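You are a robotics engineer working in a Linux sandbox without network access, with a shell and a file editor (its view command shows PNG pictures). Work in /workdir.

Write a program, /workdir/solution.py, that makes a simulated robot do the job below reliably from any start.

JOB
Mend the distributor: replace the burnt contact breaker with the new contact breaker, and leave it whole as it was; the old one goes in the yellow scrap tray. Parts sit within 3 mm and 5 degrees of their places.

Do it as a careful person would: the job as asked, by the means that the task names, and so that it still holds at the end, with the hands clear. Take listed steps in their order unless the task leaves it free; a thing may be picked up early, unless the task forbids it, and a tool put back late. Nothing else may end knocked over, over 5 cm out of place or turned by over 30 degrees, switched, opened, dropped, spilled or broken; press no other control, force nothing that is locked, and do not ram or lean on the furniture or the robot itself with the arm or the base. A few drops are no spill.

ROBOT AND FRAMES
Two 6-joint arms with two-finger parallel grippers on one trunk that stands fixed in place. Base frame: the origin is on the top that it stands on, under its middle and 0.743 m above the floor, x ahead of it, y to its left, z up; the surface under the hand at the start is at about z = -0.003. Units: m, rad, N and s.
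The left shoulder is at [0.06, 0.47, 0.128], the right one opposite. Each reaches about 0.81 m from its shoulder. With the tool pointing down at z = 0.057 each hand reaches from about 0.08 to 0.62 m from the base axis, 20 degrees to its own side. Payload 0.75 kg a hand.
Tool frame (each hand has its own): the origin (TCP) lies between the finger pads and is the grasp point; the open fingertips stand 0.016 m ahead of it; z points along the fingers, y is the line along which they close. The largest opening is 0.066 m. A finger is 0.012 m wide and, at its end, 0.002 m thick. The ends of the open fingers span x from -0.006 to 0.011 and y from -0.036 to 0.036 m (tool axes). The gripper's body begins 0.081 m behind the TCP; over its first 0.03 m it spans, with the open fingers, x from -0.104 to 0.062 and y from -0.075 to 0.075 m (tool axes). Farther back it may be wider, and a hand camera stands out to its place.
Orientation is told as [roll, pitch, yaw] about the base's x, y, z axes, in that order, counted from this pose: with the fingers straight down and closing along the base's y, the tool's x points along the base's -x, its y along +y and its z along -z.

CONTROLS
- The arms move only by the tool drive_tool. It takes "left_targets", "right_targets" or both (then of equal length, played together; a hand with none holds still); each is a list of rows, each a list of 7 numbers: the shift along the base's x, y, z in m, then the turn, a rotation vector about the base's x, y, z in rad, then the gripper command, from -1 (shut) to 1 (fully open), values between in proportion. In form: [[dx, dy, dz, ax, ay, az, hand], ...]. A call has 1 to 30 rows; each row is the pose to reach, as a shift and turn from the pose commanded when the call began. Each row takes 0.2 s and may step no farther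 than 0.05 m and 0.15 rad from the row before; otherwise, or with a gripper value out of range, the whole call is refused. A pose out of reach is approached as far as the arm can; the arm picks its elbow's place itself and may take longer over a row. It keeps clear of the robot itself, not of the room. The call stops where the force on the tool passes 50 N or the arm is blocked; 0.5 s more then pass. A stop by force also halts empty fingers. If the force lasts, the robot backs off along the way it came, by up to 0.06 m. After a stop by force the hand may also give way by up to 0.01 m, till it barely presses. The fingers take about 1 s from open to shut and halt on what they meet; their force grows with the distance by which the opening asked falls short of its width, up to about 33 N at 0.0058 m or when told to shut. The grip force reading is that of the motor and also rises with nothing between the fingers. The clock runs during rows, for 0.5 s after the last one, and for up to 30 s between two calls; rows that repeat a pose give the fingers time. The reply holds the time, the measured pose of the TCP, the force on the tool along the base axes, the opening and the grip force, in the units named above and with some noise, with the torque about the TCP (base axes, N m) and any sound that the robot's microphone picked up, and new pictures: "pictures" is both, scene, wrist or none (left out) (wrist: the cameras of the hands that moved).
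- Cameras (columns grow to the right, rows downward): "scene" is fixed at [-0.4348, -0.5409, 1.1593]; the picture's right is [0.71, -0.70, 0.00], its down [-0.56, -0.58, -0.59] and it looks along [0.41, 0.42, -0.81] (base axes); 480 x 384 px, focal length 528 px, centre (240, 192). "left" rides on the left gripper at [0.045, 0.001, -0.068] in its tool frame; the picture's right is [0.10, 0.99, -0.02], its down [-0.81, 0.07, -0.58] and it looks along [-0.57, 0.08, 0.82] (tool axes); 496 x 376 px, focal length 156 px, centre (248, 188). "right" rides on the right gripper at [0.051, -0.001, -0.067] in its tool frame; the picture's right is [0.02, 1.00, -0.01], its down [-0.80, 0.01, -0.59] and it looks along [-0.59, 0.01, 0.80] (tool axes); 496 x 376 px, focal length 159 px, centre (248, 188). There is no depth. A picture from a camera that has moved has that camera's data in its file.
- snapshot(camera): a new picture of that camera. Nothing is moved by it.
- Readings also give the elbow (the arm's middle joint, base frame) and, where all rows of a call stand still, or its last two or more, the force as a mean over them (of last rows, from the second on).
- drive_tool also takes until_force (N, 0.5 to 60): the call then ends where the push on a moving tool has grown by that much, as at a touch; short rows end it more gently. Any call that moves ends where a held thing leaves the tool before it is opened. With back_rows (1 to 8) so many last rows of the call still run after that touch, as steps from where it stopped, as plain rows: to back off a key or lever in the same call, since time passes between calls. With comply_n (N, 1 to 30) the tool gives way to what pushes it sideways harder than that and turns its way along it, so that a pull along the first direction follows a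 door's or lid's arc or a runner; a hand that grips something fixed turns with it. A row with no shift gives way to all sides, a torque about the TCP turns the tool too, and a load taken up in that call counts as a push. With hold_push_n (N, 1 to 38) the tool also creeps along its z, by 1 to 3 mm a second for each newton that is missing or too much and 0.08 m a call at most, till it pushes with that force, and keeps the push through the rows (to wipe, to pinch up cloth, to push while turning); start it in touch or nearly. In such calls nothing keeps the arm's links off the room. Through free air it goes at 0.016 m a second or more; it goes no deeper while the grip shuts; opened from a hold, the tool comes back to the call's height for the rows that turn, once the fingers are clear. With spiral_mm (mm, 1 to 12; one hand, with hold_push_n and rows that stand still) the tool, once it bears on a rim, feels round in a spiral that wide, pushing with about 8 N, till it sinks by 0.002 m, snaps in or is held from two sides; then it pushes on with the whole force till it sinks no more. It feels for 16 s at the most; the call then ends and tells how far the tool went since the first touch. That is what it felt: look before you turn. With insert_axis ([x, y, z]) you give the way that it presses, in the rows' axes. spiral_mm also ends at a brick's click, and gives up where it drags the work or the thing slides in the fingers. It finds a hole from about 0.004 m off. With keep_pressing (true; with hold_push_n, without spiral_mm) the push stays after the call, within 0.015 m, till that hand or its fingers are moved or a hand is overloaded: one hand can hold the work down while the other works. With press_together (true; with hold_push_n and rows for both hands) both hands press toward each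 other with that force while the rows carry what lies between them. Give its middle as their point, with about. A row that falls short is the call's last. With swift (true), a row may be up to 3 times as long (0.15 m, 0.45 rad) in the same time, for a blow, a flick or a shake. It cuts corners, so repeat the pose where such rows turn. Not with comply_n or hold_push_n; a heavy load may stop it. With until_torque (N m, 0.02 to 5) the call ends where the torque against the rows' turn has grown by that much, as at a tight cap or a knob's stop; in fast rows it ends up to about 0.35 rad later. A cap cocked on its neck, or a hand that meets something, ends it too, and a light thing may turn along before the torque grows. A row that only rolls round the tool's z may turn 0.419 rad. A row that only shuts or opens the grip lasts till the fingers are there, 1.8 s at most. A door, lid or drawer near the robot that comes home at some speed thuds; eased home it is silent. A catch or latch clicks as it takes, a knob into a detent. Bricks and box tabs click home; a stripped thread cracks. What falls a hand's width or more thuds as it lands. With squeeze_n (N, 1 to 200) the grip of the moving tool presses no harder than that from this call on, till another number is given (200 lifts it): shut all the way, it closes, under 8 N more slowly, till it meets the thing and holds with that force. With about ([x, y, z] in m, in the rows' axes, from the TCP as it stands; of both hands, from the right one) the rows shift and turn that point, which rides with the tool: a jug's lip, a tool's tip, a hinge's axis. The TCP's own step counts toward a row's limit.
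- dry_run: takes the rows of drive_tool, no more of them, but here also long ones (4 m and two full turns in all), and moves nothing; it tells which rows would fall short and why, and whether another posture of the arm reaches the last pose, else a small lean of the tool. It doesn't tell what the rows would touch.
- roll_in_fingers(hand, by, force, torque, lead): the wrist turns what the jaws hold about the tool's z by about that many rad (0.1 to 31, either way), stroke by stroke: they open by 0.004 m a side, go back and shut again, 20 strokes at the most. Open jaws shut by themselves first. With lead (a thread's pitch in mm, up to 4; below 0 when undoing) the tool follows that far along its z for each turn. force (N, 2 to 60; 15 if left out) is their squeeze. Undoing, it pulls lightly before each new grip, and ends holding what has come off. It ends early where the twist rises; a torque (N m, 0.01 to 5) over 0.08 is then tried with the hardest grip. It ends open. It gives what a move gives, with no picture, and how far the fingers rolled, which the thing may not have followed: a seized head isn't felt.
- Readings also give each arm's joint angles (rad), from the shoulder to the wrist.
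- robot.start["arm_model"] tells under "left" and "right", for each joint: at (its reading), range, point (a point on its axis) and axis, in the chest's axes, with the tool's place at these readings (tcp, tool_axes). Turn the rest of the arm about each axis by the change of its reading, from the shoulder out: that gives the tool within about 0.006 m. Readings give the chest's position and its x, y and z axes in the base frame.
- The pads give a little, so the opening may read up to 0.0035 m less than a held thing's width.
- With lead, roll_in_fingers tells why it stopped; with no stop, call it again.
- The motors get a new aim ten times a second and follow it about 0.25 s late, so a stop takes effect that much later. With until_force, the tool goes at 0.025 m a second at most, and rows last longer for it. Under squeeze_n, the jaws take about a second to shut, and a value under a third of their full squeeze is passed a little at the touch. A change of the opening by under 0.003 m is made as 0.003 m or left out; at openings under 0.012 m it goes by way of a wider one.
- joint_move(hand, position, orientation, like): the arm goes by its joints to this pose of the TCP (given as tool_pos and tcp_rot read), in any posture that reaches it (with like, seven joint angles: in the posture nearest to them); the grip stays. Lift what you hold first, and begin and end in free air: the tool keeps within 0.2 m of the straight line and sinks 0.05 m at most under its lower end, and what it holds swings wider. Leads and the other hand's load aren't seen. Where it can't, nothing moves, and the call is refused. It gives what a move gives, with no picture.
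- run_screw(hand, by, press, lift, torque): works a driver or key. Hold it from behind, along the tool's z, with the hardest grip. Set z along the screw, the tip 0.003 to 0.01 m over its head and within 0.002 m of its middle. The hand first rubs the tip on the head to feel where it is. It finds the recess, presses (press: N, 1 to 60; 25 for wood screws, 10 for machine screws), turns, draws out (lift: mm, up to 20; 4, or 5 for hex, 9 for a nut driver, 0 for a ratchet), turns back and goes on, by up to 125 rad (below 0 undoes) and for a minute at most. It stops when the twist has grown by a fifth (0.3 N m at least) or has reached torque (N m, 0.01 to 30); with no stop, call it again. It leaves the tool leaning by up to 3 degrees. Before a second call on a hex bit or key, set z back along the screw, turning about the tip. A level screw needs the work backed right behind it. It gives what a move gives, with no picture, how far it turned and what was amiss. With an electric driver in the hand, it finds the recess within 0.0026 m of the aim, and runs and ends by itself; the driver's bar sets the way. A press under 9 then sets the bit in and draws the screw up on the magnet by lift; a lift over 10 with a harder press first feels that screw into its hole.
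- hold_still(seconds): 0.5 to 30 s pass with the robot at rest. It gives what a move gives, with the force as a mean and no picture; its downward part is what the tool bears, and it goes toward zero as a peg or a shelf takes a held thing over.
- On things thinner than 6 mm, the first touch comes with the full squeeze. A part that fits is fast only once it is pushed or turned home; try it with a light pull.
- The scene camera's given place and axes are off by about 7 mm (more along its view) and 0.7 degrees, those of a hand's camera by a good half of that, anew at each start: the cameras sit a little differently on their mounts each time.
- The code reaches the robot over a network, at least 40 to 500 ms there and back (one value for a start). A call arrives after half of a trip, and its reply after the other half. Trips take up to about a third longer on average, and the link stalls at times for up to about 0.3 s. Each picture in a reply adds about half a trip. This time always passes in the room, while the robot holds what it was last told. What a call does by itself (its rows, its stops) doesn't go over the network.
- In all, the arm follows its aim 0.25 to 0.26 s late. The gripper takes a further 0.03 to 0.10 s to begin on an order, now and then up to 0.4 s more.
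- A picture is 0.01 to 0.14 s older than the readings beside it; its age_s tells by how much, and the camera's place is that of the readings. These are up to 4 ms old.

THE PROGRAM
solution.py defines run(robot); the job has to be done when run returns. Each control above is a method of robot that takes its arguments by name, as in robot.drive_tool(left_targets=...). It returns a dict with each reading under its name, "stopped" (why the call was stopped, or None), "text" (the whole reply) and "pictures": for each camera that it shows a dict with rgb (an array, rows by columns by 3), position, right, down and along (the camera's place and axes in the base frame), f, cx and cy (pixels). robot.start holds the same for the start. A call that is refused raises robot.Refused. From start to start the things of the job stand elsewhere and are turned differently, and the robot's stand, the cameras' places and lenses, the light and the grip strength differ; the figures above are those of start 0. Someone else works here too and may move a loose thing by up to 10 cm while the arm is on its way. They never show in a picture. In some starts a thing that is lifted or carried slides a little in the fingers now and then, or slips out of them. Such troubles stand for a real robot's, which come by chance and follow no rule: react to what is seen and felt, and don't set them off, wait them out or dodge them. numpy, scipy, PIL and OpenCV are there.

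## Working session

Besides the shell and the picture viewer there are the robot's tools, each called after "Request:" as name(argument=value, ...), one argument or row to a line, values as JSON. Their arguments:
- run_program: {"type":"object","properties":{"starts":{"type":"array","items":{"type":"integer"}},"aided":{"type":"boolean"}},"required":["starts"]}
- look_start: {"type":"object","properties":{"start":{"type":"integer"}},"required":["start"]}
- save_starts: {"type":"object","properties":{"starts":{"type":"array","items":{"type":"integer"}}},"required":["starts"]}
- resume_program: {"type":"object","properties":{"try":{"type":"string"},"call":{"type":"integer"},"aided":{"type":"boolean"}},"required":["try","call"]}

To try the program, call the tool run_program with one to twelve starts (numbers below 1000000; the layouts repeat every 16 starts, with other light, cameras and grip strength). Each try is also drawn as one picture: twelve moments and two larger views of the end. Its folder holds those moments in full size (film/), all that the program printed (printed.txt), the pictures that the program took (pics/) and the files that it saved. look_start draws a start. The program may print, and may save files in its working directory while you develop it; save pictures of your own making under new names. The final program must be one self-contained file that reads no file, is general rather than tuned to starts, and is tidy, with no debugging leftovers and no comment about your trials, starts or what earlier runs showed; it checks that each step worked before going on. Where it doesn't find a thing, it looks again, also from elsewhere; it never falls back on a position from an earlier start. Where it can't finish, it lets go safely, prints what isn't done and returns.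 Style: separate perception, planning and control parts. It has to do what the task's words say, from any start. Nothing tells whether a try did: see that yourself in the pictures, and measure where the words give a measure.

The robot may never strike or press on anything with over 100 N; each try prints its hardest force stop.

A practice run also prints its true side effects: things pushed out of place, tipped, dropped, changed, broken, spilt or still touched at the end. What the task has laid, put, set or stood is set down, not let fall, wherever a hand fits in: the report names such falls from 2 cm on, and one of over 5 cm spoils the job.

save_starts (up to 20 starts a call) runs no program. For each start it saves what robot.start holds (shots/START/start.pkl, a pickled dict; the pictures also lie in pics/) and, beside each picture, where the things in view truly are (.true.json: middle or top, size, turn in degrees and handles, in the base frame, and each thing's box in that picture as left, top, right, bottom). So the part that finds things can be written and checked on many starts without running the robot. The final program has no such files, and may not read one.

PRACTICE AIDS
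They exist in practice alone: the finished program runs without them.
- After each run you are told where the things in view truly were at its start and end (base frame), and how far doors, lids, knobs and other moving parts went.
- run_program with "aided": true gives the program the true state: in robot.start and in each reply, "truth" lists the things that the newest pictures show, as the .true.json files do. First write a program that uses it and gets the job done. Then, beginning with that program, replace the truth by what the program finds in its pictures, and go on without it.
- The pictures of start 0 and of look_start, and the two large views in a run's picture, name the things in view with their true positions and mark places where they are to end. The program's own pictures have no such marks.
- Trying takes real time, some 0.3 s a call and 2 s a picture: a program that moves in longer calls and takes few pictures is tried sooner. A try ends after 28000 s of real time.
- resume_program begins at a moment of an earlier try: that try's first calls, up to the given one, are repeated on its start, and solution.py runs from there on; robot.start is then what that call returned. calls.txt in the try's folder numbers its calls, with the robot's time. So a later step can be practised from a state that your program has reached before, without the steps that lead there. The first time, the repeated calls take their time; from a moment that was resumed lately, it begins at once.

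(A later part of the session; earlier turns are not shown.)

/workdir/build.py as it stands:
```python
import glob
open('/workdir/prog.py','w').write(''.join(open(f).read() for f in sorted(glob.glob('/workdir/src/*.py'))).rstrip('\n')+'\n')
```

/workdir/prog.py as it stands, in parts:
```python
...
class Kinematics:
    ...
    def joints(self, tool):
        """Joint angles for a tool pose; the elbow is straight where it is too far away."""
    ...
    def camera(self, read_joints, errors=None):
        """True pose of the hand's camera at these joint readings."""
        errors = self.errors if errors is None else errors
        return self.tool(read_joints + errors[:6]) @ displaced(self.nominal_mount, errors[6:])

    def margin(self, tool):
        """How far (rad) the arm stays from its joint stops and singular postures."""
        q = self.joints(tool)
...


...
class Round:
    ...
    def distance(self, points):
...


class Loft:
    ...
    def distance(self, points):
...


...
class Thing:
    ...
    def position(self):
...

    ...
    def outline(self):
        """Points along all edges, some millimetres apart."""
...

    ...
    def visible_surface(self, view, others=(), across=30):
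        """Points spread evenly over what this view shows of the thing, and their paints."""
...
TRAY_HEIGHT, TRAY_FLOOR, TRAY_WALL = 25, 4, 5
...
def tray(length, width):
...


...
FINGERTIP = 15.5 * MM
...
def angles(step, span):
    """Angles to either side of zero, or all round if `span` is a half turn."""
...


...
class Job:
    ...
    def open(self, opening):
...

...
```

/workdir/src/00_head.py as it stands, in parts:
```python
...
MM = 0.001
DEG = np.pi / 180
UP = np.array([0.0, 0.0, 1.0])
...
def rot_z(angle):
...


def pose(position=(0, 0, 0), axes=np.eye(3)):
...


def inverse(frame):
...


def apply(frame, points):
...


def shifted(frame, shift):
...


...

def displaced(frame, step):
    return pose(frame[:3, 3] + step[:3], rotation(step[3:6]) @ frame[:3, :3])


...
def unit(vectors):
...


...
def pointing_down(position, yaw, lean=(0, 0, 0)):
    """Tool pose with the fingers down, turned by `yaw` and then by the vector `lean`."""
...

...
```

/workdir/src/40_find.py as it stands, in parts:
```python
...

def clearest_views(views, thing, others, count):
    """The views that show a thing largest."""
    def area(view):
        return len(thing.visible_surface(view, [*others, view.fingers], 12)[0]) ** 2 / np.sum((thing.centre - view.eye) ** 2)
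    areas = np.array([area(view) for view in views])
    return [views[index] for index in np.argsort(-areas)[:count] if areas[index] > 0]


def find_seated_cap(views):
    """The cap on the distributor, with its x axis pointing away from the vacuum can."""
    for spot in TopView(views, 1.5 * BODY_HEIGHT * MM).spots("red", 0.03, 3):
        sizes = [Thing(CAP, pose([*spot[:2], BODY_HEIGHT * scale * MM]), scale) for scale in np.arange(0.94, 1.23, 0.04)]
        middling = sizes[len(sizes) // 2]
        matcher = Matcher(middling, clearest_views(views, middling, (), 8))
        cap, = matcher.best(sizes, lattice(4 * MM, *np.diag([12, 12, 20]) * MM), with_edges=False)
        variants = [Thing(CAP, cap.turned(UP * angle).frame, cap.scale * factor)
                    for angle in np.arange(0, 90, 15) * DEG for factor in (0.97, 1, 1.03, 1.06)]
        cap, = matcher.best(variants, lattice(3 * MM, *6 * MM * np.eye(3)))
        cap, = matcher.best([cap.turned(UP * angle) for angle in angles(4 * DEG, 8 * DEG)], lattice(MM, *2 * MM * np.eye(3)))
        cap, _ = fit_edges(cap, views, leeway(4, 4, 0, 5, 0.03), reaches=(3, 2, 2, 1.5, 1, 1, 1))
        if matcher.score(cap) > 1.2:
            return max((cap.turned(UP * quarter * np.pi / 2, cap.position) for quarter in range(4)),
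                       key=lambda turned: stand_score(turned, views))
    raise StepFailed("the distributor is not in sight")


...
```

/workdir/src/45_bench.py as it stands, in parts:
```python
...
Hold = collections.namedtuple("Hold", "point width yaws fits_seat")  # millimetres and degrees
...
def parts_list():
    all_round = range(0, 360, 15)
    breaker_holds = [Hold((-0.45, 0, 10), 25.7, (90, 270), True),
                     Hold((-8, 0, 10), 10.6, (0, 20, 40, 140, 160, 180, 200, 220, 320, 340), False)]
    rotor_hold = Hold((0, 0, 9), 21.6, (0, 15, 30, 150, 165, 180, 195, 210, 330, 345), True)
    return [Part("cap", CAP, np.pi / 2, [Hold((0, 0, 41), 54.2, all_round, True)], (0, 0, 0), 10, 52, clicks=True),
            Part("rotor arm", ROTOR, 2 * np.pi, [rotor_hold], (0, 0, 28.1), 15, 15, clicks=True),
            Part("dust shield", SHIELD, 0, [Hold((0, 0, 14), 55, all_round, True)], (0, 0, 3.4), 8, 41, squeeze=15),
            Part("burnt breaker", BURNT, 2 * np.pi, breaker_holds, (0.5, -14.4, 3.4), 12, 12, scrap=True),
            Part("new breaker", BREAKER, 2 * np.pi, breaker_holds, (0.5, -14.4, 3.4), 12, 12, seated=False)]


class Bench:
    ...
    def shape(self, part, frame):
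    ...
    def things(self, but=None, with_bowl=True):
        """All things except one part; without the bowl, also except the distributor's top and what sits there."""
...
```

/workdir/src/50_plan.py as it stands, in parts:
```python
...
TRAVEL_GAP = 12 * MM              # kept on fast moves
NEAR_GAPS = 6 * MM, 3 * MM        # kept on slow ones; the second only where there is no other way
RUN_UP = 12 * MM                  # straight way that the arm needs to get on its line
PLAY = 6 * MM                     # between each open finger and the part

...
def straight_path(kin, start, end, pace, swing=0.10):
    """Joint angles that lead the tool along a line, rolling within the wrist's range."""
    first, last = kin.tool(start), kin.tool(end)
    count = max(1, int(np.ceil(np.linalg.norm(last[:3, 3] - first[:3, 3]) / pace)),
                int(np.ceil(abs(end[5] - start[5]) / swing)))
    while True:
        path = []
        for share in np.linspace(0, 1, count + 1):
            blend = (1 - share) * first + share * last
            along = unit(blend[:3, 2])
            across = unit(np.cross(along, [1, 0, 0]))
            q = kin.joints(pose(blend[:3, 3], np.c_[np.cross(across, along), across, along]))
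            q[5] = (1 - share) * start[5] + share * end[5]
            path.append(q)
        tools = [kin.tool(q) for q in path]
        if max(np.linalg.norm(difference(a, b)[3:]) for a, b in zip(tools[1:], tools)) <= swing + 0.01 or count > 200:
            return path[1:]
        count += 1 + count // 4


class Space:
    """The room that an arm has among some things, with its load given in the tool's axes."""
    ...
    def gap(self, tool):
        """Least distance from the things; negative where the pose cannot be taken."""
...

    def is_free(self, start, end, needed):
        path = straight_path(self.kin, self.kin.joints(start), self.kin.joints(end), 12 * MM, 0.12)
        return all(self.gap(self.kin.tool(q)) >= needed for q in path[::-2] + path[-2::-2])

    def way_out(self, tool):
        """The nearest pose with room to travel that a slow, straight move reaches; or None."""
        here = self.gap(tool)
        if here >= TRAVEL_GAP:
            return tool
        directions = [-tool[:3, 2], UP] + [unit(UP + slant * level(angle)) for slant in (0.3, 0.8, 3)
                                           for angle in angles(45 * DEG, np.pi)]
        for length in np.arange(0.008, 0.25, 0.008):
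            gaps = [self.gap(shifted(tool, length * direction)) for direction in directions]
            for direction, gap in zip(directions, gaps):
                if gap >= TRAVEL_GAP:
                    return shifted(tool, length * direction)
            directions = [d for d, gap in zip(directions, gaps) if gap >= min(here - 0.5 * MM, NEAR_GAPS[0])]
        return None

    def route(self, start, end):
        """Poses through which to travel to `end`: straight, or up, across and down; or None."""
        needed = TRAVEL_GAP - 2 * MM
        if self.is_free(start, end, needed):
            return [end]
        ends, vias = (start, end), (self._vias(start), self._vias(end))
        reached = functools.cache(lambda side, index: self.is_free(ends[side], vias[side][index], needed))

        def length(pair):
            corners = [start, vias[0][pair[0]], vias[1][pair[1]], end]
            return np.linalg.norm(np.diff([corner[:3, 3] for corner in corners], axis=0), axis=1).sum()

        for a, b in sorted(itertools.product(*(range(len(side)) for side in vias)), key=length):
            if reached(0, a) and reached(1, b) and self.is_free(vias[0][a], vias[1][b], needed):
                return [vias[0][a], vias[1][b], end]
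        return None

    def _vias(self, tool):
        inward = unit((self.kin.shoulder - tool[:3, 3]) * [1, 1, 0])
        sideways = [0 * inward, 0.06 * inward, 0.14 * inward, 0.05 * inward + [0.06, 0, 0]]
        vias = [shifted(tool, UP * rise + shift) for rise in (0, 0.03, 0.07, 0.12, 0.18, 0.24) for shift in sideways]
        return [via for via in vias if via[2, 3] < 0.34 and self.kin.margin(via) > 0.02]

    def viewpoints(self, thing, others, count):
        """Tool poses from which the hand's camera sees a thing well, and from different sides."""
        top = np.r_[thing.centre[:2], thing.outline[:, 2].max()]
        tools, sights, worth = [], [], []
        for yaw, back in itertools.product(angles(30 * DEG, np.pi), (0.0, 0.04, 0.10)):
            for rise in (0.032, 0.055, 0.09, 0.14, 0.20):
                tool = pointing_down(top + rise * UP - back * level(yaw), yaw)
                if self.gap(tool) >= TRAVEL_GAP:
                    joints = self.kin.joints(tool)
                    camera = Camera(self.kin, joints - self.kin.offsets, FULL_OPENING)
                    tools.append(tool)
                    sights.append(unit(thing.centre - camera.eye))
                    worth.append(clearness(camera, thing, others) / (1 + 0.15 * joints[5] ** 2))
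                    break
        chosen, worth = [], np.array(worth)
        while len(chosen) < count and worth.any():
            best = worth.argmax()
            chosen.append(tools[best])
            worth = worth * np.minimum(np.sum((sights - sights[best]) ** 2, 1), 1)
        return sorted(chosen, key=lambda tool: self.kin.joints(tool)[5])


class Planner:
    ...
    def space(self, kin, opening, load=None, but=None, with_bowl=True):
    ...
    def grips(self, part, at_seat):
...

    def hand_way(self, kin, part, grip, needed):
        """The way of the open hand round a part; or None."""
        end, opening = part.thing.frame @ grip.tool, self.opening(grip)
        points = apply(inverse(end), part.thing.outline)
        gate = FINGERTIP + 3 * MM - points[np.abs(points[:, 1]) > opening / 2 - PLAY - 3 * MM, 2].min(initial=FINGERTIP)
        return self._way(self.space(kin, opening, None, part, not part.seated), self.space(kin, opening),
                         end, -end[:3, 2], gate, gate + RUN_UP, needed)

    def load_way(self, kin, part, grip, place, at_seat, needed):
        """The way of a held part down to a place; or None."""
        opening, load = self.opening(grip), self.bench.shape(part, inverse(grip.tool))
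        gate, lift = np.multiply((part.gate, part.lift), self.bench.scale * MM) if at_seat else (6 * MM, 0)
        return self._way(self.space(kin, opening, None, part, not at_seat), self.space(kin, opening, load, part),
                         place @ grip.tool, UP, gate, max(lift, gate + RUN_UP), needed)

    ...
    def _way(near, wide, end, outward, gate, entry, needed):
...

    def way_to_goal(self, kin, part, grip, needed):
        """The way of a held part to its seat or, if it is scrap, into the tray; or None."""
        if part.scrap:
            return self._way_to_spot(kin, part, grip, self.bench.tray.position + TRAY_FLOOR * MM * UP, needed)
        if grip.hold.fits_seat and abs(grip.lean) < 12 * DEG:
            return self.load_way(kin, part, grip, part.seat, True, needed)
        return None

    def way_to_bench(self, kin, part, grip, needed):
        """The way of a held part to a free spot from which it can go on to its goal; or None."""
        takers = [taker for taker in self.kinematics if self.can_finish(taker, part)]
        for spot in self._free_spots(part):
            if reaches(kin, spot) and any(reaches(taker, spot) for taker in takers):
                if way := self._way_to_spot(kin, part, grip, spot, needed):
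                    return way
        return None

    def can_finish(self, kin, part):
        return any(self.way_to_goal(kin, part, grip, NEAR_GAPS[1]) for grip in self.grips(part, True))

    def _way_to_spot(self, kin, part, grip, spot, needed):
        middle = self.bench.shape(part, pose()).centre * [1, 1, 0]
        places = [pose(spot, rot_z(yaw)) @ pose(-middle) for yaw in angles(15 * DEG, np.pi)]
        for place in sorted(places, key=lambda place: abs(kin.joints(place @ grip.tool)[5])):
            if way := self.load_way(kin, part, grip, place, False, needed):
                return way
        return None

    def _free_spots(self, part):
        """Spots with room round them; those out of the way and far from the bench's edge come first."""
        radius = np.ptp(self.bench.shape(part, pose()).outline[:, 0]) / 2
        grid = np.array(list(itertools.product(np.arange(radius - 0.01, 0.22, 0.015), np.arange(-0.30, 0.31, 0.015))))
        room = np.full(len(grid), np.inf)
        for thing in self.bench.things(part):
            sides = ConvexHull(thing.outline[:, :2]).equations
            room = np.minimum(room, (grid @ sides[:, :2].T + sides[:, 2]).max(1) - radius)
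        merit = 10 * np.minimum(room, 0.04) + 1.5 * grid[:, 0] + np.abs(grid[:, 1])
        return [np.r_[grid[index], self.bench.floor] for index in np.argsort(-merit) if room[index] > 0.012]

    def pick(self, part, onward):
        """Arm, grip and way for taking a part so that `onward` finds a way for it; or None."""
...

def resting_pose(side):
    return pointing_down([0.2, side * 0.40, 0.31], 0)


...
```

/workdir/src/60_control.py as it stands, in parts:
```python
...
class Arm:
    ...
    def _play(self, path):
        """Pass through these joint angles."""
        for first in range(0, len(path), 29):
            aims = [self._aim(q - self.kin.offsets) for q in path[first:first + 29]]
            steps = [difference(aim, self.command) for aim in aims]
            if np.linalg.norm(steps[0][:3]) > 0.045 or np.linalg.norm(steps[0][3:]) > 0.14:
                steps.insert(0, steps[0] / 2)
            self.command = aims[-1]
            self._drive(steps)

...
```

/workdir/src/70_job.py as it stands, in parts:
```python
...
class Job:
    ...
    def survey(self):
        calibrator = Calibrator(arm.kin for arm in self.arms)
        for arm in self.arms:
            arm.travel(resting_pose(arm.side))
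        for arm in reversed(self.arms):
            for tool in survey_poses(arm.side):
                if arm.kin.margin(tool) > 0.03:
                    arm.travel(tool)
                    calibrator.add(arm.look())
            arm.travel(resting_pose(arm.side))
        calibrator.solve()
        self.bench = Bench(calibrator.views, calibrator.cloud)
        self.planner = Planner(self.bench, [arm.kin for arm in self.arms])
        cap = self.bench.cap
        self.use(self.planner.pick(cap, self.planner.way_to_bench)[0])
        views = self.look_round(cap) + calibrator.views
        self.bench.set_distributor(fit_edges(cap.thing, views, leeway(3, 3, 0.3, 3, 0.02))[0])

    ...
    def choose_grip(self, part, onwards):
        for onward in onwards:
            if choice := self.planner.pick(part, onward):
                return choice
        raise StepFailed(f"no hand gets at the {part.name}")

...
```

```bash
            onward, way = self.choose_way(onwards)
            self.go(way.hover)
            if self.check_grip() < 1.5 * MM:
                break
        if not self.arm.creep(way.entry):
            raise Setback("it met something on its way")
        at_seat = onward == self.planner.way_to_goal and not part.scrap
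        if at_seat:
            self.insert(part, way)
        elif self.arm.creep(shifted(way.end, -6 * MM * UP)) or self.arm.tool[2, 3] > way.end[2, 3] + 6 * MM:
            self.arm.move(way.entry, 5 * MM)
            raise Setback("it did not come to rest where it should")
        else:
            self.arm.relax()
        part.thing, part.seated = self.bench.shape(part, way.end @ inverse(self.grip.tool)), at_seat
        self.release(self.grip)
        return onward

    def insert(self, part, way):
        arm = self.arm
        arm.clicked = False
        arm.line_up(way, inverse(self.grip.tool)[:3, 3], 0.6 * MM)
        if self.check_grip() > 1.5 * MM:
            arm.move(way.entry, 5 * MM)
            raise Setback("it has slid in the fingers")
        arm.creep(shifted(way.end, -3 * MM * UP), steer=False)
        if arm.tool[2, 3] - way.end[2, 3] > 2.8 * MM:
            arm.move(way.entry, 5 * MM)
            raise Setback("it caught before its seat")
        arm.press(32 if part.clicks else 10)

    def release(self, grip):
        """Open the fingers and draw them back."""
        self.held = self.grip = None
        self.arm.grip(self.planner.opening(grip))
        self.arm.creep(self.arm.goal @ pose([0, 0, -0.024]))

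    # ---- when things go wrong ----

    def recover(self):
        if self.held and not self.fits_fingers(self.grip):
            self.held = self.grip = None

    def let_go(self):
        """Set down what is held, and take the hands out of the way."""
        if self.held:
            self.persist(self.held, lambda: self.held is None or self.put([self.planner.way_to_bench]))
        if self.arm:
            self.go(resting_pose(self.arm.side))


def run(robot):
    job = Job(robot)
    steps = job.steps()
    try:
        while steps:
            steps[0][1]()
            steps.pop(0)
        print("The distributor is mended.")
    except (StepFailed, robot.Refused) as failure:
        print(f"Stopped: {failure}. Not done: {', '.join(name for name, _ in steps)}.")
    try:
        job.let_go()
    except (StepFailed, robot.Refused) as failure:
        print(f"The hands are not clear: {failure}.")
E
cat >> src/45_bench.py <<'E'
E
python - <<'E'
p='/workdir/src/45_bench.py'; s=open(p).read()
s=s.replace('''    def has_moved(''','''    def note_seat(self, part):
        """Remember how a part sat before it was first touched."""
        if part in self.untouched:
            self.untouched.remove(part)
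            part.seat = part.thing.frame
            self.breaker.seat = self.burnt.seat

    def has_moved(''')
s=s.replace('''        self.mounts = robot_mounts()
''','''        self.untouched = [part for part in self.parts if part.seated]
        self.mounts = robot_mounts()
''')
open(p,'w').write(s)
E
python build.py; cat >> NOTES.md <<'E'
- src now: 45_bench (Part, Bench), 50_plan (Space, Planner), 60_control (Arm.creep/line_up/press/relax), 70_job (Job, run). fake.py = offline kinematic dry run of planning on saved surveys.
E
cat > fake.py <<'E'
"""offline dry run of planning: no pictures, ideal arm"""
from vis import *
import time,sys,prog,traceback
class FArm:
    def __init__(s,a):
        s.kin=a.kin; s.hand=a.hand; s.side=a.side; s.goal=resting_pose(a.side); s.opening=s.aimed_opening=FULL_OPENING; s.clicked=True; s.dist=0; s.slow=0; s.n=0
    tool=property(lambda s:s.goal); meant=property(lambda s:s.kin.joints(s.goal))
    def travel(s,T): assert s.kin.margin(T)>0; s.dist+=np.linalg.norm(difference(T,s.goal)[:3]); s.goal=T; s.n+=1
    def move(s,T,p): s.travel(T)
    def creep(s,T,steer=True,resistance=5):
        d=difference(T,s.goal)[:3]; s.slow+=np.linalg.norm(d)
        if s.kin.margin(T)<0: print('    !! creep out of reach',T[:3,3],s.kin.margin(T))
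        s.goal=T
        if s.job.held and d[2]<0 and sys._getframe(1).f_code.co_name in('put','set_down','insert') and s.job.way is not None and T[2,3]<s.job.way.end[2,3]-.001: s.goal=s.job.way.end; return False
        return True
    def line_up(s,way,p,t): s.creep(way.gate)
    def relax(s): pass
    def press(s,f): s.clicked=True
    def look(s): return None
    def grip(s,w,**k):
        s.aimed_opening=w; s.opening=w if w>0 else s.job.last.hold.width*s.job.bench.scale*MM
class FJob(Job):
    way=None
    def __init__(s,arms,bench):
        s.arms=[FArm(a) for a in arms]
        for a in s.arms: a.job=s
        s.arm=s.held=s.grip=None; s.bench=bench; s.planner=Planner(bench,[a.kin for a in arms])
        bench.measure=lambda *a:True; bench.has_moved=lambda *a:False
    def check_grip(s): return 0
    def sits_right(s,p): s.look_round(p); return True
    def look_round(s,p):
        v=super().look_round(p)
        if len(v)<3: print('    !! views',len(v))
        return v
    def reach_round(s,part,grip,way):
        s.last=grip; s.way=None
        s.log.append('%s[%s w%.0f l%.0f r%.0f h%.0f]'%(part.name[:3],s.arm.hand[0],grip.hold.width,grip.lean/DEG,s.arm.kin.joints(way.end)[5]/DEG,np.linalg.norm(difference(way.hover,way.entry)[:3])/MM)); super().reach_round(part,grip,way)
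    def choose_way(s,o):
        r=super().choose_way(o); w=s.way=r[1]; s.log.append('>(%.0f,%.0f r%.0f h%.0f) '%(*(w.end[:2,3]/MM),s.arm.kin.joints(w.end)[5]/DEG,np.linalg.norm(difference(w.hover,w.entry)[:3])/MM)); return r
def benches():
    import os
    if not os.path.exists('benches.pkl'):
        B={}
        for n,arms,k in surveys():
            for v in k['V']: v.kin.lens=(v.focal,v.centre,v.size); v.locate()
            b=Bench(k['V'],k['cloud']); B[n]=(arms,b.cap.thing.frame,b.scale,b.leaflet,b.tray,b.breaker.thing.frame)
        pickle.dump(B,open('benches.pkl','wb'))
    for n,(arms,cf,s,leaf,tr,bf) in pickle.load(open('benches.pkl','rb')).items():
        b=Bench.__new__(Bench); prog.find_seated_cap=lambda v:Thing(CAP,cf,s); prog.find_leaflet=lambda *a:leaf; prog.find_tray=lambda *a:tr
        b.spot=lambda p,v:setattr(p,'thing',b.shape(p,bf)); b.__init__([],None); yield n,arms,b
if __name__=='__main__':
  for n,arms,b in benches():
    if len(sys.argv)>1 and str(n) not in sys.argv[1:]: continue
    j=FJob(arms,b); j.log=[]; t=time.time()
    try:
        for name,st in j.steps()[1:]: st()
        j.let_go()
    except StepFailed as e: j.log.append('FAILED %s: %s'%(name,e))
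    print(n,'%.0fs'%(time.time()-t),'fast %.1f m in %d, slow %.2f'%tuple(sum(getattr(a,k) for a in j.arms) for k in('dist','n','slow')),''.join(j.log),flush=True)
E
timeout 550 python fake.py
```

```text
Traceback (most recent call last):
  File "/workdir/fake.py", line 56, in <module>
    for name,st in j.steps()[1:]: st()
                                  ~~^^
  File "/workdir/prog.py", line 1491, in <lambda>
    ("take off the cap", lambda: self.take_off(self.bench.cap)),
                                 ~~~~~~~~~~~~~^^^^^^^^^^^^^^^^
  File "/workdir/prog.py", line 1521, in take_off
    self.persist(part, lambda: self.transfer(part, [self.planner.way_to_bench]))
    ~~~~~~~~~~~~^^^^^^^^^^^^^^^^^^^^^^^^^^^^^^^^^^^^^^^^^^^^^^^^^^^^^^^^^^^^^^^^
  File "/workdir/prog.py", line 1535, in persist
    if attempt():
       ~~~~~~~^^
  File "/workdir/prog.py", line 1521, in <lambda>
    self.persist(part, lambda: self.transfer(part, [self.planner.way_to_bench]))
                               ~~~~~~~~~~~~~^^^^^^^^^^^^^^^^^^^^^^^^^^^^^^^^^^^
  File "/workdir/prog.py", line 1545, in transfer
    self.take(part, onwards)
    ~~~~~~~~~^^^^^^^^^^^^^^^
  File "/workdir/prog.py", line 1630, in take
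    if not self.bench.measure(part, self.look_round(part)):
                                    ~~~~~~~~~~~~~~~^^^^^^
  File "/workdir/fake.py", line 32, in look_round
    v=super().look_round(p)
  File "/workdir/prog.py", line 1584, in look_round
    tools = space.viewpoints(part.thing, self.bench.things(part), 3)
  File "/workdir/prog.py", line 1204, in viewpoints
    worth.append(clearness(camera, thing, others) / (1 + 0.15 * joints[5] ** 2))
                 ^^^^^^^^^
NameError: name 'clearness' is not defined
```

```bash
cd /workdir && python - <<'E'
p='src/40_find.py'; s=open(p).read()
a=s.index('def clearest_views'); b=s.index('def find_seated_cap')
s=s[:a]+'''def clearness(camera, thing, others):
    """How large and how completely a camera sees a thing."""
    shown, _ = thing.visible_surface(camera, [*others, camera.fingers], 14)
    return len(shown) ** 2 / np.sum((thing.centre - camera.eye) ** 2)


def clearest_views(views, thing, others, count):
    worth = np.array([clearness(view, thing, others) for view in views])
    return [views[index] for index in np.argsort(-worth)[:count] if worth[index] > 0]


'''+s[b:]
open(p,'w').write(s)
E
python build.py; timeout 550 python fake.py
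```

```text
32 9s fast 5.0 m in 55, slow 0.76 cap[l w54 l0 r6 h0]>(117,267 r1 h0) rot[l w22 l0 r6 h0]>(171,-88 r-4 h0) dus[l w55 l0 r6 h0]>(18,282 r-13 h0) bur[r w26 l0 r85 h8]>(141,-214 r-3 h0) new[r w11 l0 r-47 h0]>(216,-304 r-18 h0) new[r w26 l0 r33 h0]>(91,65 r-94 h16) FAILED fit the new breaker: there is no free way for the right arm
33 10s fast 7.8 m in 85, slow 1.13 cap[l w54 l0 r-2 h0]>(181,267 r1 h0) rot[l w22 l0 r-2 h0]>(203,168 r-5 h0) dus[l w55 l0 r-2 h0]>(65,267 r1 h0) bur[r w26 l0 r81 h0]>(186,-247 r1 h0) new[r w26 l0 r-60 h0]>(142,26 r81 h16) dus[l w55 l0 r1 h0]>(155,22 r-2 h8) rot[l w22 l0 r-5 h0]>(155,22 r-2 h0) cap[l w54 l0 r1 h0]>(155,22 r-2 h8) 
34 8s fast 4.5 m in 46, slow 0.71 cap[l w54 l0 r7 h16]>(181,267 r1 h0) rot[l w22 l0 r7 h0]>(81,287 r-38 h8) dus[l w55 l0 r7 h0]>(171,-63 r-3 h0) bur[r w26 l0 r79 h0]>(155,-189 r-4 h0) new[r w26 l0 r54 h0]>(118,79 r-100 h16) FAILED fit the new breaker: there is no free way for the right arm
35 10s fast 7.0 m in 95, slow 1.13 cap[r w54 l0 r7 h0]>(27,-267 r-6 h0) rot[r w22 l0 r7 h0]>(158,-141 r-2 h0) dus[r w55 l0 r7 h0]>(64,-162 r-1 h0) bur[r w26 l0 r83 h8]>(164,-278 r1 h0) new[r w26 l0 r139 h0]>(110,-26 r83 h16) dus[r w55 l0 r-1 h0]>(123,-22 r7 h8) rot[r w22 l0 r-2 h0]>(123,-22 r7 h0) cap[r w54 l0 r-6 h0]>(123,-22 r7 h8) 
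36 26s fast 8.2 m in 122, slow 1.58 cap[l w54 l0 r-7 h0]>(153,267 r-5 h0) rot[l w22 l0 r-7 h0]>(160,168 r3 h0) dus[l w55 l0 r-7 h0]>(37,267 r-6 h0) bur[r w26 l0 r87 h0]>(35,-201 r5 h0) new[l w11 l-30 r-31 h0]>(207,299 r129 h8) new[l w11 l15 r-43 h0]>(212,299 r-43 h8) new[l w11 l15 r-43 h0]>(212,299 r-43 h8) new[l w11 l15 r-43 h0]>(212,299 r-43 h8) new[l w11 l15 r-43 h0]>(212,299 r-43 h8) new[l w11 l15 r-43 h0]>(212,299 r-43 h8) new[l w11 l15 r-43 h0]>(212,299 r-43 h8) new[l w11 l15 r-43 h0]>(212,299 r-43 h8) FAILED fit the new breaker: the new breaker did not get to its place
37 13s fast 8.8 m in 100, slow 1.28 cap[l w54 l0 r6 h16]>(168,267 r-2 h0) rot[l w22 l0 r6 h0]>(187,168 r-7 h0) dus[l w55 l0 r6 h0]>(52,267 r-2 h0) bur[r w26 l0 r78 h0]>(199,-255 r-3 h8) new[r w11 l-15 r-112 h0]>(198,-126 r5 h0) new[r w26 l0 r52 h0]>(127,12 r78 h16) dus[l w55 l0 r-2 h0]>(140,9 r6 h8) rot[l w22 l0 r-7 h0]>(140,9 r6 h0) cap[l w54 l0 r-2 h16]>(140,9 r6 h8) 
38 7s fast 3.6 m in 39, slow 0.57 cap[l w54 l0 r-4 h0]>(167,267 r-2 h0) rot[l w22 l0 r-4 h0]>(186,182 r-66 h8) dus[l w55 l0 r-4 h0]>(51,267 r-3 h0) bur[r w26 l0 r82 h0]>(146,-213 r-3 h0) FAILED fit the new breaker: no hand gets at the new breaker
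39 12s fast 8.2 m in 106, slow 1.17 cap[l w54 l0 r6 h0]>(150,267 r-6 h0) rot[l w22 l0 r6 h0]>(217,303 r28 h0) dus[l w55 l0 r6 h0]>(34,267 r-7 h0) bur[l w26 l0 r-85 h8]>(130,-113 r7 h0) new[l w11 l-15 r37 h0]>(175,183 r87 h0) new[l w26 l0 r-9 h0]>(85,57 r-85 h16) dus[l w55 l0 r-7 h0]>(97,53 r6 h8) rot[l w22 l0 r28 h0]>(97,53 r6 h0) cap[l w54 l0 r-6 h0]>(97,53 r6 h8) 
40 12s fast 8.5 m in 100, slow 1.23 cap[l w54 l0 r-5 h0]>(166,267 r-3 h0) rot[l w22 l0 r-5 h0]>(204,183 r27 h0) dus[l w55 l0 r-5 h0]>(50,267 r-3 h0) bur[r w26 l0 r84 h0]>(160,-165 r-3 h0) new[r w11 l0 r-9 h0]>(211,-304 r23 h0) new[r w26 l0 r-86 h0]>(117,79 r84 h16) dus[l w55 l0 r-3 h0]>(130,75 r-5 h8) rot[l w22 l0 r27 h0]>(130,75 r-5 h0) cap[l w54 l0 r-3 h0]>(130,75 r-5 h8) 
41 10s fast 5.0 m in 60, slow 0.80 cap[l w54 l0 r-3 h16]>(163,267 r-3 h0) rot[l w22 l0 r-3 h0]>(66,288 r-43 h8) dus[l w55 l0 r-3 h0]>(48,192 r-2 h0) bur[r w26 l0 r-90 h8]>(64,-124 r-1 h0) new[l w11 l0 r40 h0]>(186,184 r-1 h0) new[l w26 l0 r128 h0]>(95,76 r99 h16) FAILED fit the new breaker: there is no free way for the left arm
42 11s fast 8.6 m in 103, slow 1.08 cap[l w54 l0 r7 h0]>(208,267 r6 h0) rot[l w22 l0 r7 h0]>(216,182 r-2 h0) dus[l w55 l0 r7 h0]>(94,267 r-5 h0) bur[r w26 l0 r86 h8]>(133,-236 r-2 h0) new[r w26 l0 r-148 h8]>(99,26 r86 h16) dus[l w55 l0 r-5 h0]>(110,23 r7 h8) rot[l w22 l0 r-2 h0]>(110,23 r7 h0) cap[l w54 l0 r6 h0]>(110,23 r7 h8) 
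43 9s fast 4.5 m in 54, slow 0.69 cap[l w54 l0 r-7 h16]>(134,267 r5 h0) rot[l w22 l0 r-7 h0]>(215,302 r-32 h0) dus[l w55 l0 r-7 h0]>(18,267 r3 h0) bur[r w26 l0 r83 h8]>(168,-188 r-6 h0) new[r w26 l0 r127 h0]>(110,75 r-97 h16) FAILED fit the new breaker: there is no free way for the right arm
45 12s fast 8.7 m in 111, slow 1.14 cap[l w54 l0 r1 h16]>(194,267 r3 h0) rot[l w22 l0 r1 h0]>(217,183 r-1 h0) dus[l w55 l0 r1 h0]>(78,267 r5 h0) bur[r w26 l0 r88 h8]>(84,-168 r-5 h0) new[r w26 l0 r18 h0]>(128,72 r88 h16) dus[l w55 l0 r5 h0]>(140,68 r1 h8) rot[l w22 l0 r-1 h0]>(140,68 r1 h0) cap[l w54 l0 r3 h16]>(140,68 r1 h8) 
46 13s fast 8.8 m in 110, slow 1.23 cap[l w54 l0 r-4 h16]>(163,267 r-3 h0) rot[l w22 l0 r-4 h0]>(173,183 r6 h0) dus[l w55 l0 r-4 h0]>(48,267 r-3 h0) bur[r w26 l0 r86 h8]>(151,-232 r-6 h0) new[r w11 l0 r1 h0]>(214,-305 r-23 h0) new[r w26 l0 r47 h0]>(108,40 r-93 h16) dus[l w55 l0 r-3 h0]>(127,36 r-4 h8) rot[l w22 l0 r6 h0]>(127,36 r-4 h0) cap[l w54 l0 r-3 h16]>(127,36 r-4 h8) 
47 11s fast 7.9 m in 99, slow 1.06 cap[l w54 l0 r-1 h0]>(133,282 r6 h0) rot[l w22 l0 r-1 h0]>(156,197 r4 h0) dus[l w55 l0 r-1 h0]>(17,267 r3 h0) bur[r w26 l0 r80 h8]>(82,-163 r-4 h0) new[l w26 l0 r81 h0]>(91,63 r-92 h16) dus[l w55 l0 r3 h0]>(103,61 r-1 h8) rot[l w22 l0 r4 h0]>(103,61 r-1 h0) cap[l w54 l0 r6 h0]>(103,61 r-1 h8) 
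```

```bash
cd /workdir && python - <<'E'
p='src/50_plan.py'; s=open(p).read()
a=s.index('    def is_free('); b=s.index('    def way_out(')
s=s[:a]+'''    def is_free(self, start, end, needed, tight_spots=()):
        """Whether a straight move keeps a gap; away from tight spots, if any are named, a wider one."""
        path = straight_path(self.kin, self.kin.joints(start), self.kin.joints(end), 12 * MM, 0.12)
        for q in path[::-3] + path[-2::-3] + path[-3::-3]:
            tool = self.kin.tool(q)
            away = min((distance(tool, spot) for spot in tight_spots), default=0)
            if self.gap(tool) < needed + min(0.2 * away, TRAVEL_GAP):
                return False
        return True

'''+s[b:]
a=s.index('    def route('); b=s.index('    def viewpoints(')
s=s[:a]+'''    def route(self, start, end):
        """Poses through which to travel to `end`, by the shortest way with two corners at most; or None."""
        stops = [start, *self._corners(start)], [end, *self._corners(end)]
        pairs = sorted(itertools.product(*(range(len(side)) for side in stops)), key=lambda pair: (
            distance(start, stops[0][pair[0]]) + distance(stops[0][pair[0]], stops[1][pair[1]])
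            + distance(stops[1][pair[1]], end) + 0.02 * np.count_nonzero(pair)))
        for tight_spots in ((start, end), ()):
            free = functools.partial(self.is_free, needed=TRAVEL_GAP - 2 * MM, tight_spots=tight_spots)
            reached = functools.cache(lambda side, index: index == 0 or free(stops[side][0], stops[side][index]))
            for a, b in pairs:
                if reached(0, a) and reached(1, b) and free(stops[0][a], stops[1][b]):
                    return stops[0][a:a + bool(a)] + stops[1][b:b + bool(b)] + [end]
        return None

    def _corners(self, tool):
        """Poses above and round a pose, mostly towards the shoulder; some with the hand straightened."""
        inward = unit((self.kin.shoulder - tool[:3, 3]) * [1, 1, 0])
        corners = [shifted(tool, rise * UP + pull * inward + [ahead, 0, 0]) for rise in (0, 0.025, 0.06, 0.11, 0.17, 0.23)
                   for pull, ahead in ((0, 0), (0.06, 0), (0.14, 0), (0.05, 0.06), (0.06, -0.02), (0.06, 0.02))]
        corners += [pointing_down(tool[:3, 3] + rise * UP + pull * inward, np.arctan2(-inward[1], -inward[0]))
                    for rise in (0.06, 0.14, 0.22) for pull in (0, 0.1, 0.2)]
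        return [corner for corner in corners[1:] if corner[2, 3] < 0.34 and self.kin.margin(corner) > 0.02]

'''+s[b:]
a=s.index('    def hand_way('); b=s.index('    def load_way(')
s=s[:a]+'''    def hand_way(self, kin, part, grip, place, at_seat, needed):
        """The way of the open hand round a part at a place; or None."""
        end, opening, thing = place @ grip.tool, self.opening(grip), self.bench.shape(part, place)
        points = apply(inverse(end), thing.outline)
        gate = FINGERTIP + 3 * MM - points[np.abs(points[:, 1]) > opening / 2 - PLAY - 3 * MM, 2].min(initial=FINGERTIP)
        wide = Space(kin, self.bench.floor, [*self.bench.things(part), thing], opening)
        return self._way(self.space(kin, opening, None, part, not at_seat), wide, end, -end[:3, 2], gate, gate + RUN_UP, needed)

'''+s[b:]
a=s.index('    def way_to_goal('); b=s.index('def resting_pose')
s=s[:a]+'''    def way_to_goal(self, kin, part, grip, needed):
        """The way of a held part to its seat or, if it is scrap, into the tray; or None."""
        if part.scrap:
            places = self._places(kin, part, grip, self.bench.tray.position + TRAY_FLOOR * MM * UP)
        else:
            places = [part.seat] if grip.hold.fits_seat and abs(grip.lean) < 12 * DEG else []
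        return first(self.load_way(kin, part, grip, place, not part.scrap, needed) for place in places)

    def way_to_bench(self, kin, part, grip, needed):
        """The way of a held part to a free spot from which it can go on to its goal; or None."""
        for spot in self._free_spots(part):
            for place in self._places(kin, part, grip, spot):
                way = self.load_way(kin, part, grip, place, False, needed)
                if way and self.pick(part, place, False, self.way_to_goal):
                    return way
        return None

    def _places(self, kin, part, grip, spot):
        """Upright poses of a part at a spot that the arm reaches, those with its wrist least rolled first."""
        middle = self.bench.shape(part, pose()).centre * [1, 1, 0]
        straight = kin.joints(pose(spot) @ grip.tool)[5]
        places = [pose(spot, rot_z(straight + turn)) @ pose(-middle) for turn in sorted(angles(45 * DEG, np.pi), key=abs)]
        return [place for place in places if kin.margin(place @ grip.tool) > 0.1]

    def _free_spots(self, part):
        """Spots with room round them; those out of the way and far from the bench's edge come first."""
        radius = max(np.ptp(self.bench.shape(part, pose()).outline[:, 0]) / 2, 0.02)
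        grid = np.array(list(itertools.product(np.arange(radius - 0.01, 0.22, 0.005), np.arange(-0.29, 0.295, 0.005))))
        room = np.full(len(grid), np.inf)
        for thing in self.bench.things(part):
            sides = ConvexHull(thing.outline[:, :2]).equations
            room = np.minimum(room, (grid @ sides[:, :2].T + sides[:, 2]).max(1) - radius)
        merit = 40 * np.minimum(room, 0.035) + 1.5 * grid[:, 0] + np.abs(grid[:, 1])
        merit -= 0.3 * (grid[:, 1] * self.bench.tray.position[1] > 0)
        while (room > 0.012).any():
            spot = grid[np.argmax(np.where(room > 0.012, merit, -np.inf))]
            yield np.r_[spot, self.bench.floor]
            room[np.linalg.norm(grid - spot, axis=1) < 0.035] = 0

    def pick(self, part, place, at_seat, onward):
        """Arm, grip and way for taking a part from a place so that `onward` finds a way for it; or None."""
        to_seat = onward == self.way_to_goal and not part.scrap

        def cost(option):
            kin, grip = option
            rolls = [abs(kin.joints(frame @ grip.tool)[5]) for frame in (place, part.seat)]
            return (0.2 * rolls[0] + 0.3 * rolls[1] * to_seat + 2 * abs(grip.lean) - 0.4 * grip.hold.fits_seat
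                    + 3 * np.linalg.norm(place[:3, 3] - kin.shoulder))

        options = [(kin, grip) for kin in self.kinematics for grip in self.grips(part, at_seat or to_seat)
                   if kin.margin(place @ grip.tool) > 0.05]
        for needed, (kin, grip) in itertools.product(NEAR_GAPS, sorted(options, key=cost)):
            way = self.hand_way(kin, part, grip, place, at_seat, needed)
            if way and self.load_way(kin, part, grip, place, at_seat, needed) and onward(kin, part, grip, needed):
                return kin, grip, way
        return None


def first(candidates):
    return next(filter(None, candidates), None)


'''+s[b:]
s=s.replace("PLAY = 6 * MM ","PLAY = 5 * MM ")
s=s.replace('''    first, last = kin.tool(start), kin.tool(end)
    count = max(1, int(np.ceil(np.linalg.norm(last[:3, 3] - first[:3, 3]) / pace)),
                int(np.ceil(abs(end[5] - start[5]) / swing)))''','''    ends = kin.tool(start), kin.tool(end)
    count = int(np.ceil(max(1, distance(*ends) / pace, abs(end[5] - start[5]) / swing)))''').replace("(1 - share) * first + share * last","(1 - share) * ends[0] + share * ends[1]")
open(p,'w').write(s)
p='src/00_head.py'; s=open(p).read()
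s=s.replace('''def displaced(''','''def distance(target, frame):
    return np.linalg.norm(target[:3, 3] - frame[:3, 3])


def direction(target, frame):
    return unit(target[:3, 3] - frame[:3, 3])


def displaced(''')
open(p,'w').write(s)
p='src/45_bench.py'; s=open(p).read()
s=s.replace('''    all_round = range(0, 360, 15)
    breaker_holds = [Hold((-0.45, 0, 10), 25.7, (90, 270), True),
                     Hold((-8, 0, 10), 10.6, (0, 20, 40, 140, 160, 180, 200, 220, 320, 340), False)]''','''    all_round, across = range(0, 360, 15), (0, 20, 40, 140, 160, 180, 200, 220, 320, 340)
    breaker_holds = [Hold((-0.45, 0, 10), 25.7, (90, 270), True),
                     Hold((-8, 0, 10), 10.6, across, False), Hold((8, 0, 10), 8.8, across, False)]''')
open(p,'w').write(s)
p='src/70_job.py'; s=open(p).read()
s=s.replace("self.planner.pick(cap, self.planner.way_to_bench)[0]","self.choose_grip(cap, [self.planner.way_to_bench])[0]").replace("self.planner.pick(part, onward)","self.planner.pick(part, part.thing.frame, part.seated, onward)")
open(p,'w').write(s)
p='src/60_control.py'; s=open(p).read()
s=s.replace("for first in range(0, len(path), 29):","for begin in range(0, len(path), 29):").replace("path[first:first + 29]","path[begin:begin + 29]")
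open(p,'w').write(s)
E
python build.py; (timeout 550 python fake.py 32 33 34 35 36 37 38 > /tmp/f1 2>&1 &  timeout 550 python fake.py 39 40 41 42 43 45 46 47 > /tmp/f2 2>&1; wait); cat /tmp/f1 /tmp/f2
```

```text
32 25s fast 9.8 m in 106, slow 1.20 cap[l w54 l0 r6 h0]>(122,272 r-1 h0) rot[l w22 l0 r6 h0]>(149,187 r-1 h0) dus[l w55 l0 r6 h0]>(25,282 r-45 h8) bur[r w26 l0 r85 h8]>(142,-214 r-0 h0) new[r w26 l-15 r7 h0]>(15,171 r-0 h0) new[l w26 l0 r-12 h0]>(98,65 r-85 h16) dus[l w55 l0 r-45 h0]>(109,61 r6 h8) rot[l w22 l0 r-1 h0]>(109,61 r6 h0) cap[l w54 l0 r-1 h0]>(109,61 r6 h8) 
33 16s fast 8.2 m in 96, slow 1.14 cap[l w54 l0 r-2 h16]>(181,272 r-1 h0) rot[l w22 l0 r-2 h0]>(205,183 r-0 h0) dus[l w55 l0 r-2 h0]>(126,182 r-1 h0) bur[r w26 l0 r81 h8]>(186,-247 r-0 h0) new[r w26 l0 r-60 h0]>(142,26 r81 h16) dus[l w55 l0 r-1 h0]>(155,22 r-2 h8) rot[l w22 l0 r-0 h0]>(155,22 r-2 h0) cap[l w54 l0 r-1 h16]>(155,22 r-2 h8) 
34 12s fast 4.6 m in 43, slow 0.72 cap[l w54 l0 r7 h16]>(191,272 r-1 h0) rot[l w22 l0 r7 h0]>(98,291 r90 h8) dus[l w55 l0 r7 h0]>(80,212 r-1 h0) bur[r w26 l0 r79 h8]>(156,-189 r-0 h0) new[r w26 l0 r54 h0]>(118,79 r-100 h16) FAILED fit the new breaker: there is no free way for the right arm
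35 15s fast 9.1 m in 99, slow 1.14 cap[r w54 l0 r7 h16]>(43,-267 r-1 h0) rot[r w22 l0 r7 h0]>(152,109 r134 h0) dus[r w55 l0 r7 h0]>(64,113 r-0 h0) bur[r w26 l0 r83 h8]>(164,-278 r-1 h0) new[r w26 l0 r139 h0]>(110,-26 r83 h16) dus[l w55 l0 r-14 h0]>(122,-29 r7 h8) rot[l w22 l0 r157 h0]>(121,-29 r22 h0) cap[r w54 l0 r-1 h16]>(123,-22 r7 h8) 
36 20s fast 8.9 m in 101, slow 1.28 cap[l w54 l0 r-7 h0]>(163,267 r-1 h0) rot[l w22 l0 r-7 h0]>(166,173 r-0 h0) dus[l w55 l0 r-7 h0]>(52,277 r-1 h0) bur[r w26 l0 r87 h8]>(34,-201 r-0 h0) new[l w26 l45 r51 h0]>(87,196 r28 h0) new[l w26 l0 r68 h0]>(97,24 r-84 h16) dus[l w55 l0 r-1 h0]>(111,20 r-7 h8) rot[l w22 l0 r-0 h0]>(111,20 r-7 h0) cap[l w54 l0 r-1 h0]>(111,20 r-7 h8) 
37 19s fast 10.4 m in 111, slow 1.29 cap[l w54 l0 r6 h16]>(168,267 r-1 h0) rot[l w22 l0 r6 h0]>(189,178 r-1 h0) dus[l w55 l0 r6 h0]>(57,277 r-1 h0) bur[r w26 l0 r78 h8]>(199,-255 r-0 h0) new[r w11 l-15 r-112 h0]>(90,168 r3 h0) new[l w26 l0 r61 h0]>(120,11 r94 h16) dus[l w55 l0 r-1 h0]>(140,9 r6 h8) rot[l w22 l0 r-1 h0]>(140,9 r6 h0) cap[l w54 l0 r-1 h16]>(140,9 r6 h8) 
38 9s fast 3.8 m in 37, slow 0.57 cap[l w54 l0 r-4 h0]>(182,267 r-1 h0) rot[l w22 l0 r-4 h0]>(88,289 r90 h0) dus[l w55 l0 r-4 h0]>(96,202 r-1 h0) bur[r w26 l0 r82 h8]>(146,-213 r-0 h0) FAILED fit the new breaker: no hand gets at the new breaker
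39 19s fast 8.9 m in 114, slow 1.18 cap[l w54 l0 r6 h0]>(165,272 r-1 h0) rot[l w22 l0 r6 h0]>(164,182 r-1 h0) dus[l w55 l0 r6 h0]>(59,282 r-1 h0) bur[l w26 l0 r-85 h8]>(130,-113 r0 h0) new[l w26 l-15 r144 h0]>(95,204 r-11 h0) new[l w26 l0 r-6 h0]>(78,57 r94 h16) dus[l w55 l0 r-1 h0]>(97,53 r6 h8) rot[l w22 l0 r-1 h0]>(97,53 r6 h0) cap[l w54 l0 r-1 h0]>(97,53 r6 h8) 
40 18s fast 9.4 m in 103, slow 1.24 cap[l w54 l0 r-5 h16]>(181,272 r-1 h0) rot[l w22 l0 r-5 h0]>(198,187 r-46 h0) dus[l w55 l0 r-5 h0]>(75,247 r-1 h0) bur[r w26 l0 r84 h8]>(160,-165 r-0 h0) new[r w9 l0 r-8 h0]>(185,-279 r3 h0) new[r w26 l0 r72 h0]>(110,79 r-96 h16) dus[l w55 l0 r-1 h0]>(130,75 r-5 h8) rot[l w22 l0 r-46 h0]>(130,75 r-5 h0) cap[l w54 l0 r-1 h16]>(130,75 r-5 h8) 
41 17s fast 8.9 m in 106, slow 1.23 cap[l w54 l0 r-3 h16]>(178,272 r-1 h0) rot[l w22 l0 r-3 h0]>(87,289 r90 h0) dus[l w55 l0 r-3 h0]>(83,212 r-1 h0) bur[r w26 l0 r-90 h8]>(64,-124 r-0 h0) new[l w11 l0 r40 h0]>(184,184 r2 h0) new[l w26 l0 r-49 h0]>(102,75 r-80 h16) dus[l w55 l0 r-1 h0]>(114,71 r-3 h8) rot[l w22 l0 r90 h0]>(114,71 r-3 h0) cap[l w54 l0 r-1 h16]>(114,71 r-3 h8) 
42 14s fast 9.3 m in 104, slow 1.08 cap[l w54 l0 r7 h0]>(219,272 r-1 h0) rot[l w22 l0 r7 h0]>(214,182 r-1 h0) dus[l w55 l0 r7 h0]>(114,282 r-1 h0) bur[r w26 l0 r86 h8]>(133,-236 r-0 h0) new[r w26 l0 r-148 h8]>(99,26 r86 h16) dus[l w55 l0 r-1 h0]>(110,23 r7 h8) rot[l w22 l0 r-1 h0]>(110,23 r7 h0) cap[l w54 l0 r-1 h0]>(110,23 r7 h8) 
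43 10s fast 4.4 m in 47, slow 0.70 cap[l w54 l0 r-7 h16]>(149,272 r-1 h0) rot[l w22 l0 r-7 h0]>(57,288 r90 h0) dus[l w55 l0 r-7 h0]>(74,202 r-1 h0) bur[r w26 l0 r83 h8]>(169,-189 r-0 h0) new[r w26 l0 r127 h0]>(110,75 r-97 h16) FAILED fit the new breaker: there is no free way for the right arm
45 16s fast 9.1 m in 98, slow 1.16 cap[l w54 l0 r1 h16]>(204,272 r-1 h0) rot[l w22 l0 r1 h0]>(215,183 r-0 h0) dus[l w55 l0 r1 h0]>(97,282 r43 h8) bur[r w26 l0 r88 h8]>(84,-168 r-0 h0) new[r w26 l0 r18 h0]>(128,72 r88 h16) dus[l w55 l0 r43 h0]>(140,68 r1 h8) rot[l w22 l0 r-0 h0]>(140,68 r1 h0) cap[l w54 l0 r-1 h16]>(140,68 r1 h8) 
46 18s fast 9.3 m in 108, slow 1.24 cap[l w54 l0 r-4 h16]>(168,272 r-1 h0) rot[l w22 l0 r-4 h0]>(171,183 r-0 h0) dus[l w55 l0 r-4 h0]>(68,247 r-1 h0) bur[r w26 l0 r86 h8]>(151,-232 r-0 h0) new[r w11 l0 r1 h0]>(40,-290 r-48 h8) new[r w26 l0 r-156 h0]>(115,40 r86 h16) dus[l w55 l0 r-1 h0]>(127,36 r-4 h8) rot[l w22 l0 r-0 h0]>(127,36 r-4 h0) cap[l w54 l0 r-1 h16]>(127,36 r-4 h8) 
47 13s fast 8.6 m in 98, slow 1.07 cap[l w54 l0 r-1 h0]>(133,277 r-1 h0) rot[l w22 l0 r-1 h0]>(154,192 r-1 h0) dus[l w55 l0 r-1 h0]>(28,282 r-1 h0) bur[r w26 l0 r80 h8]>(83,-163 r-0 h0) new[l w26 l0 r81 h0]>(91,63 r-92 h16) dus[l w55 l0 r-1 h0]>(103,61 r-1 h8) rot[l w22 l0 r-1 h0]>(103,61 r-1 h0) cap[l w54 l0 r-1 h0]>(103,61 r-1 h8) 
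```

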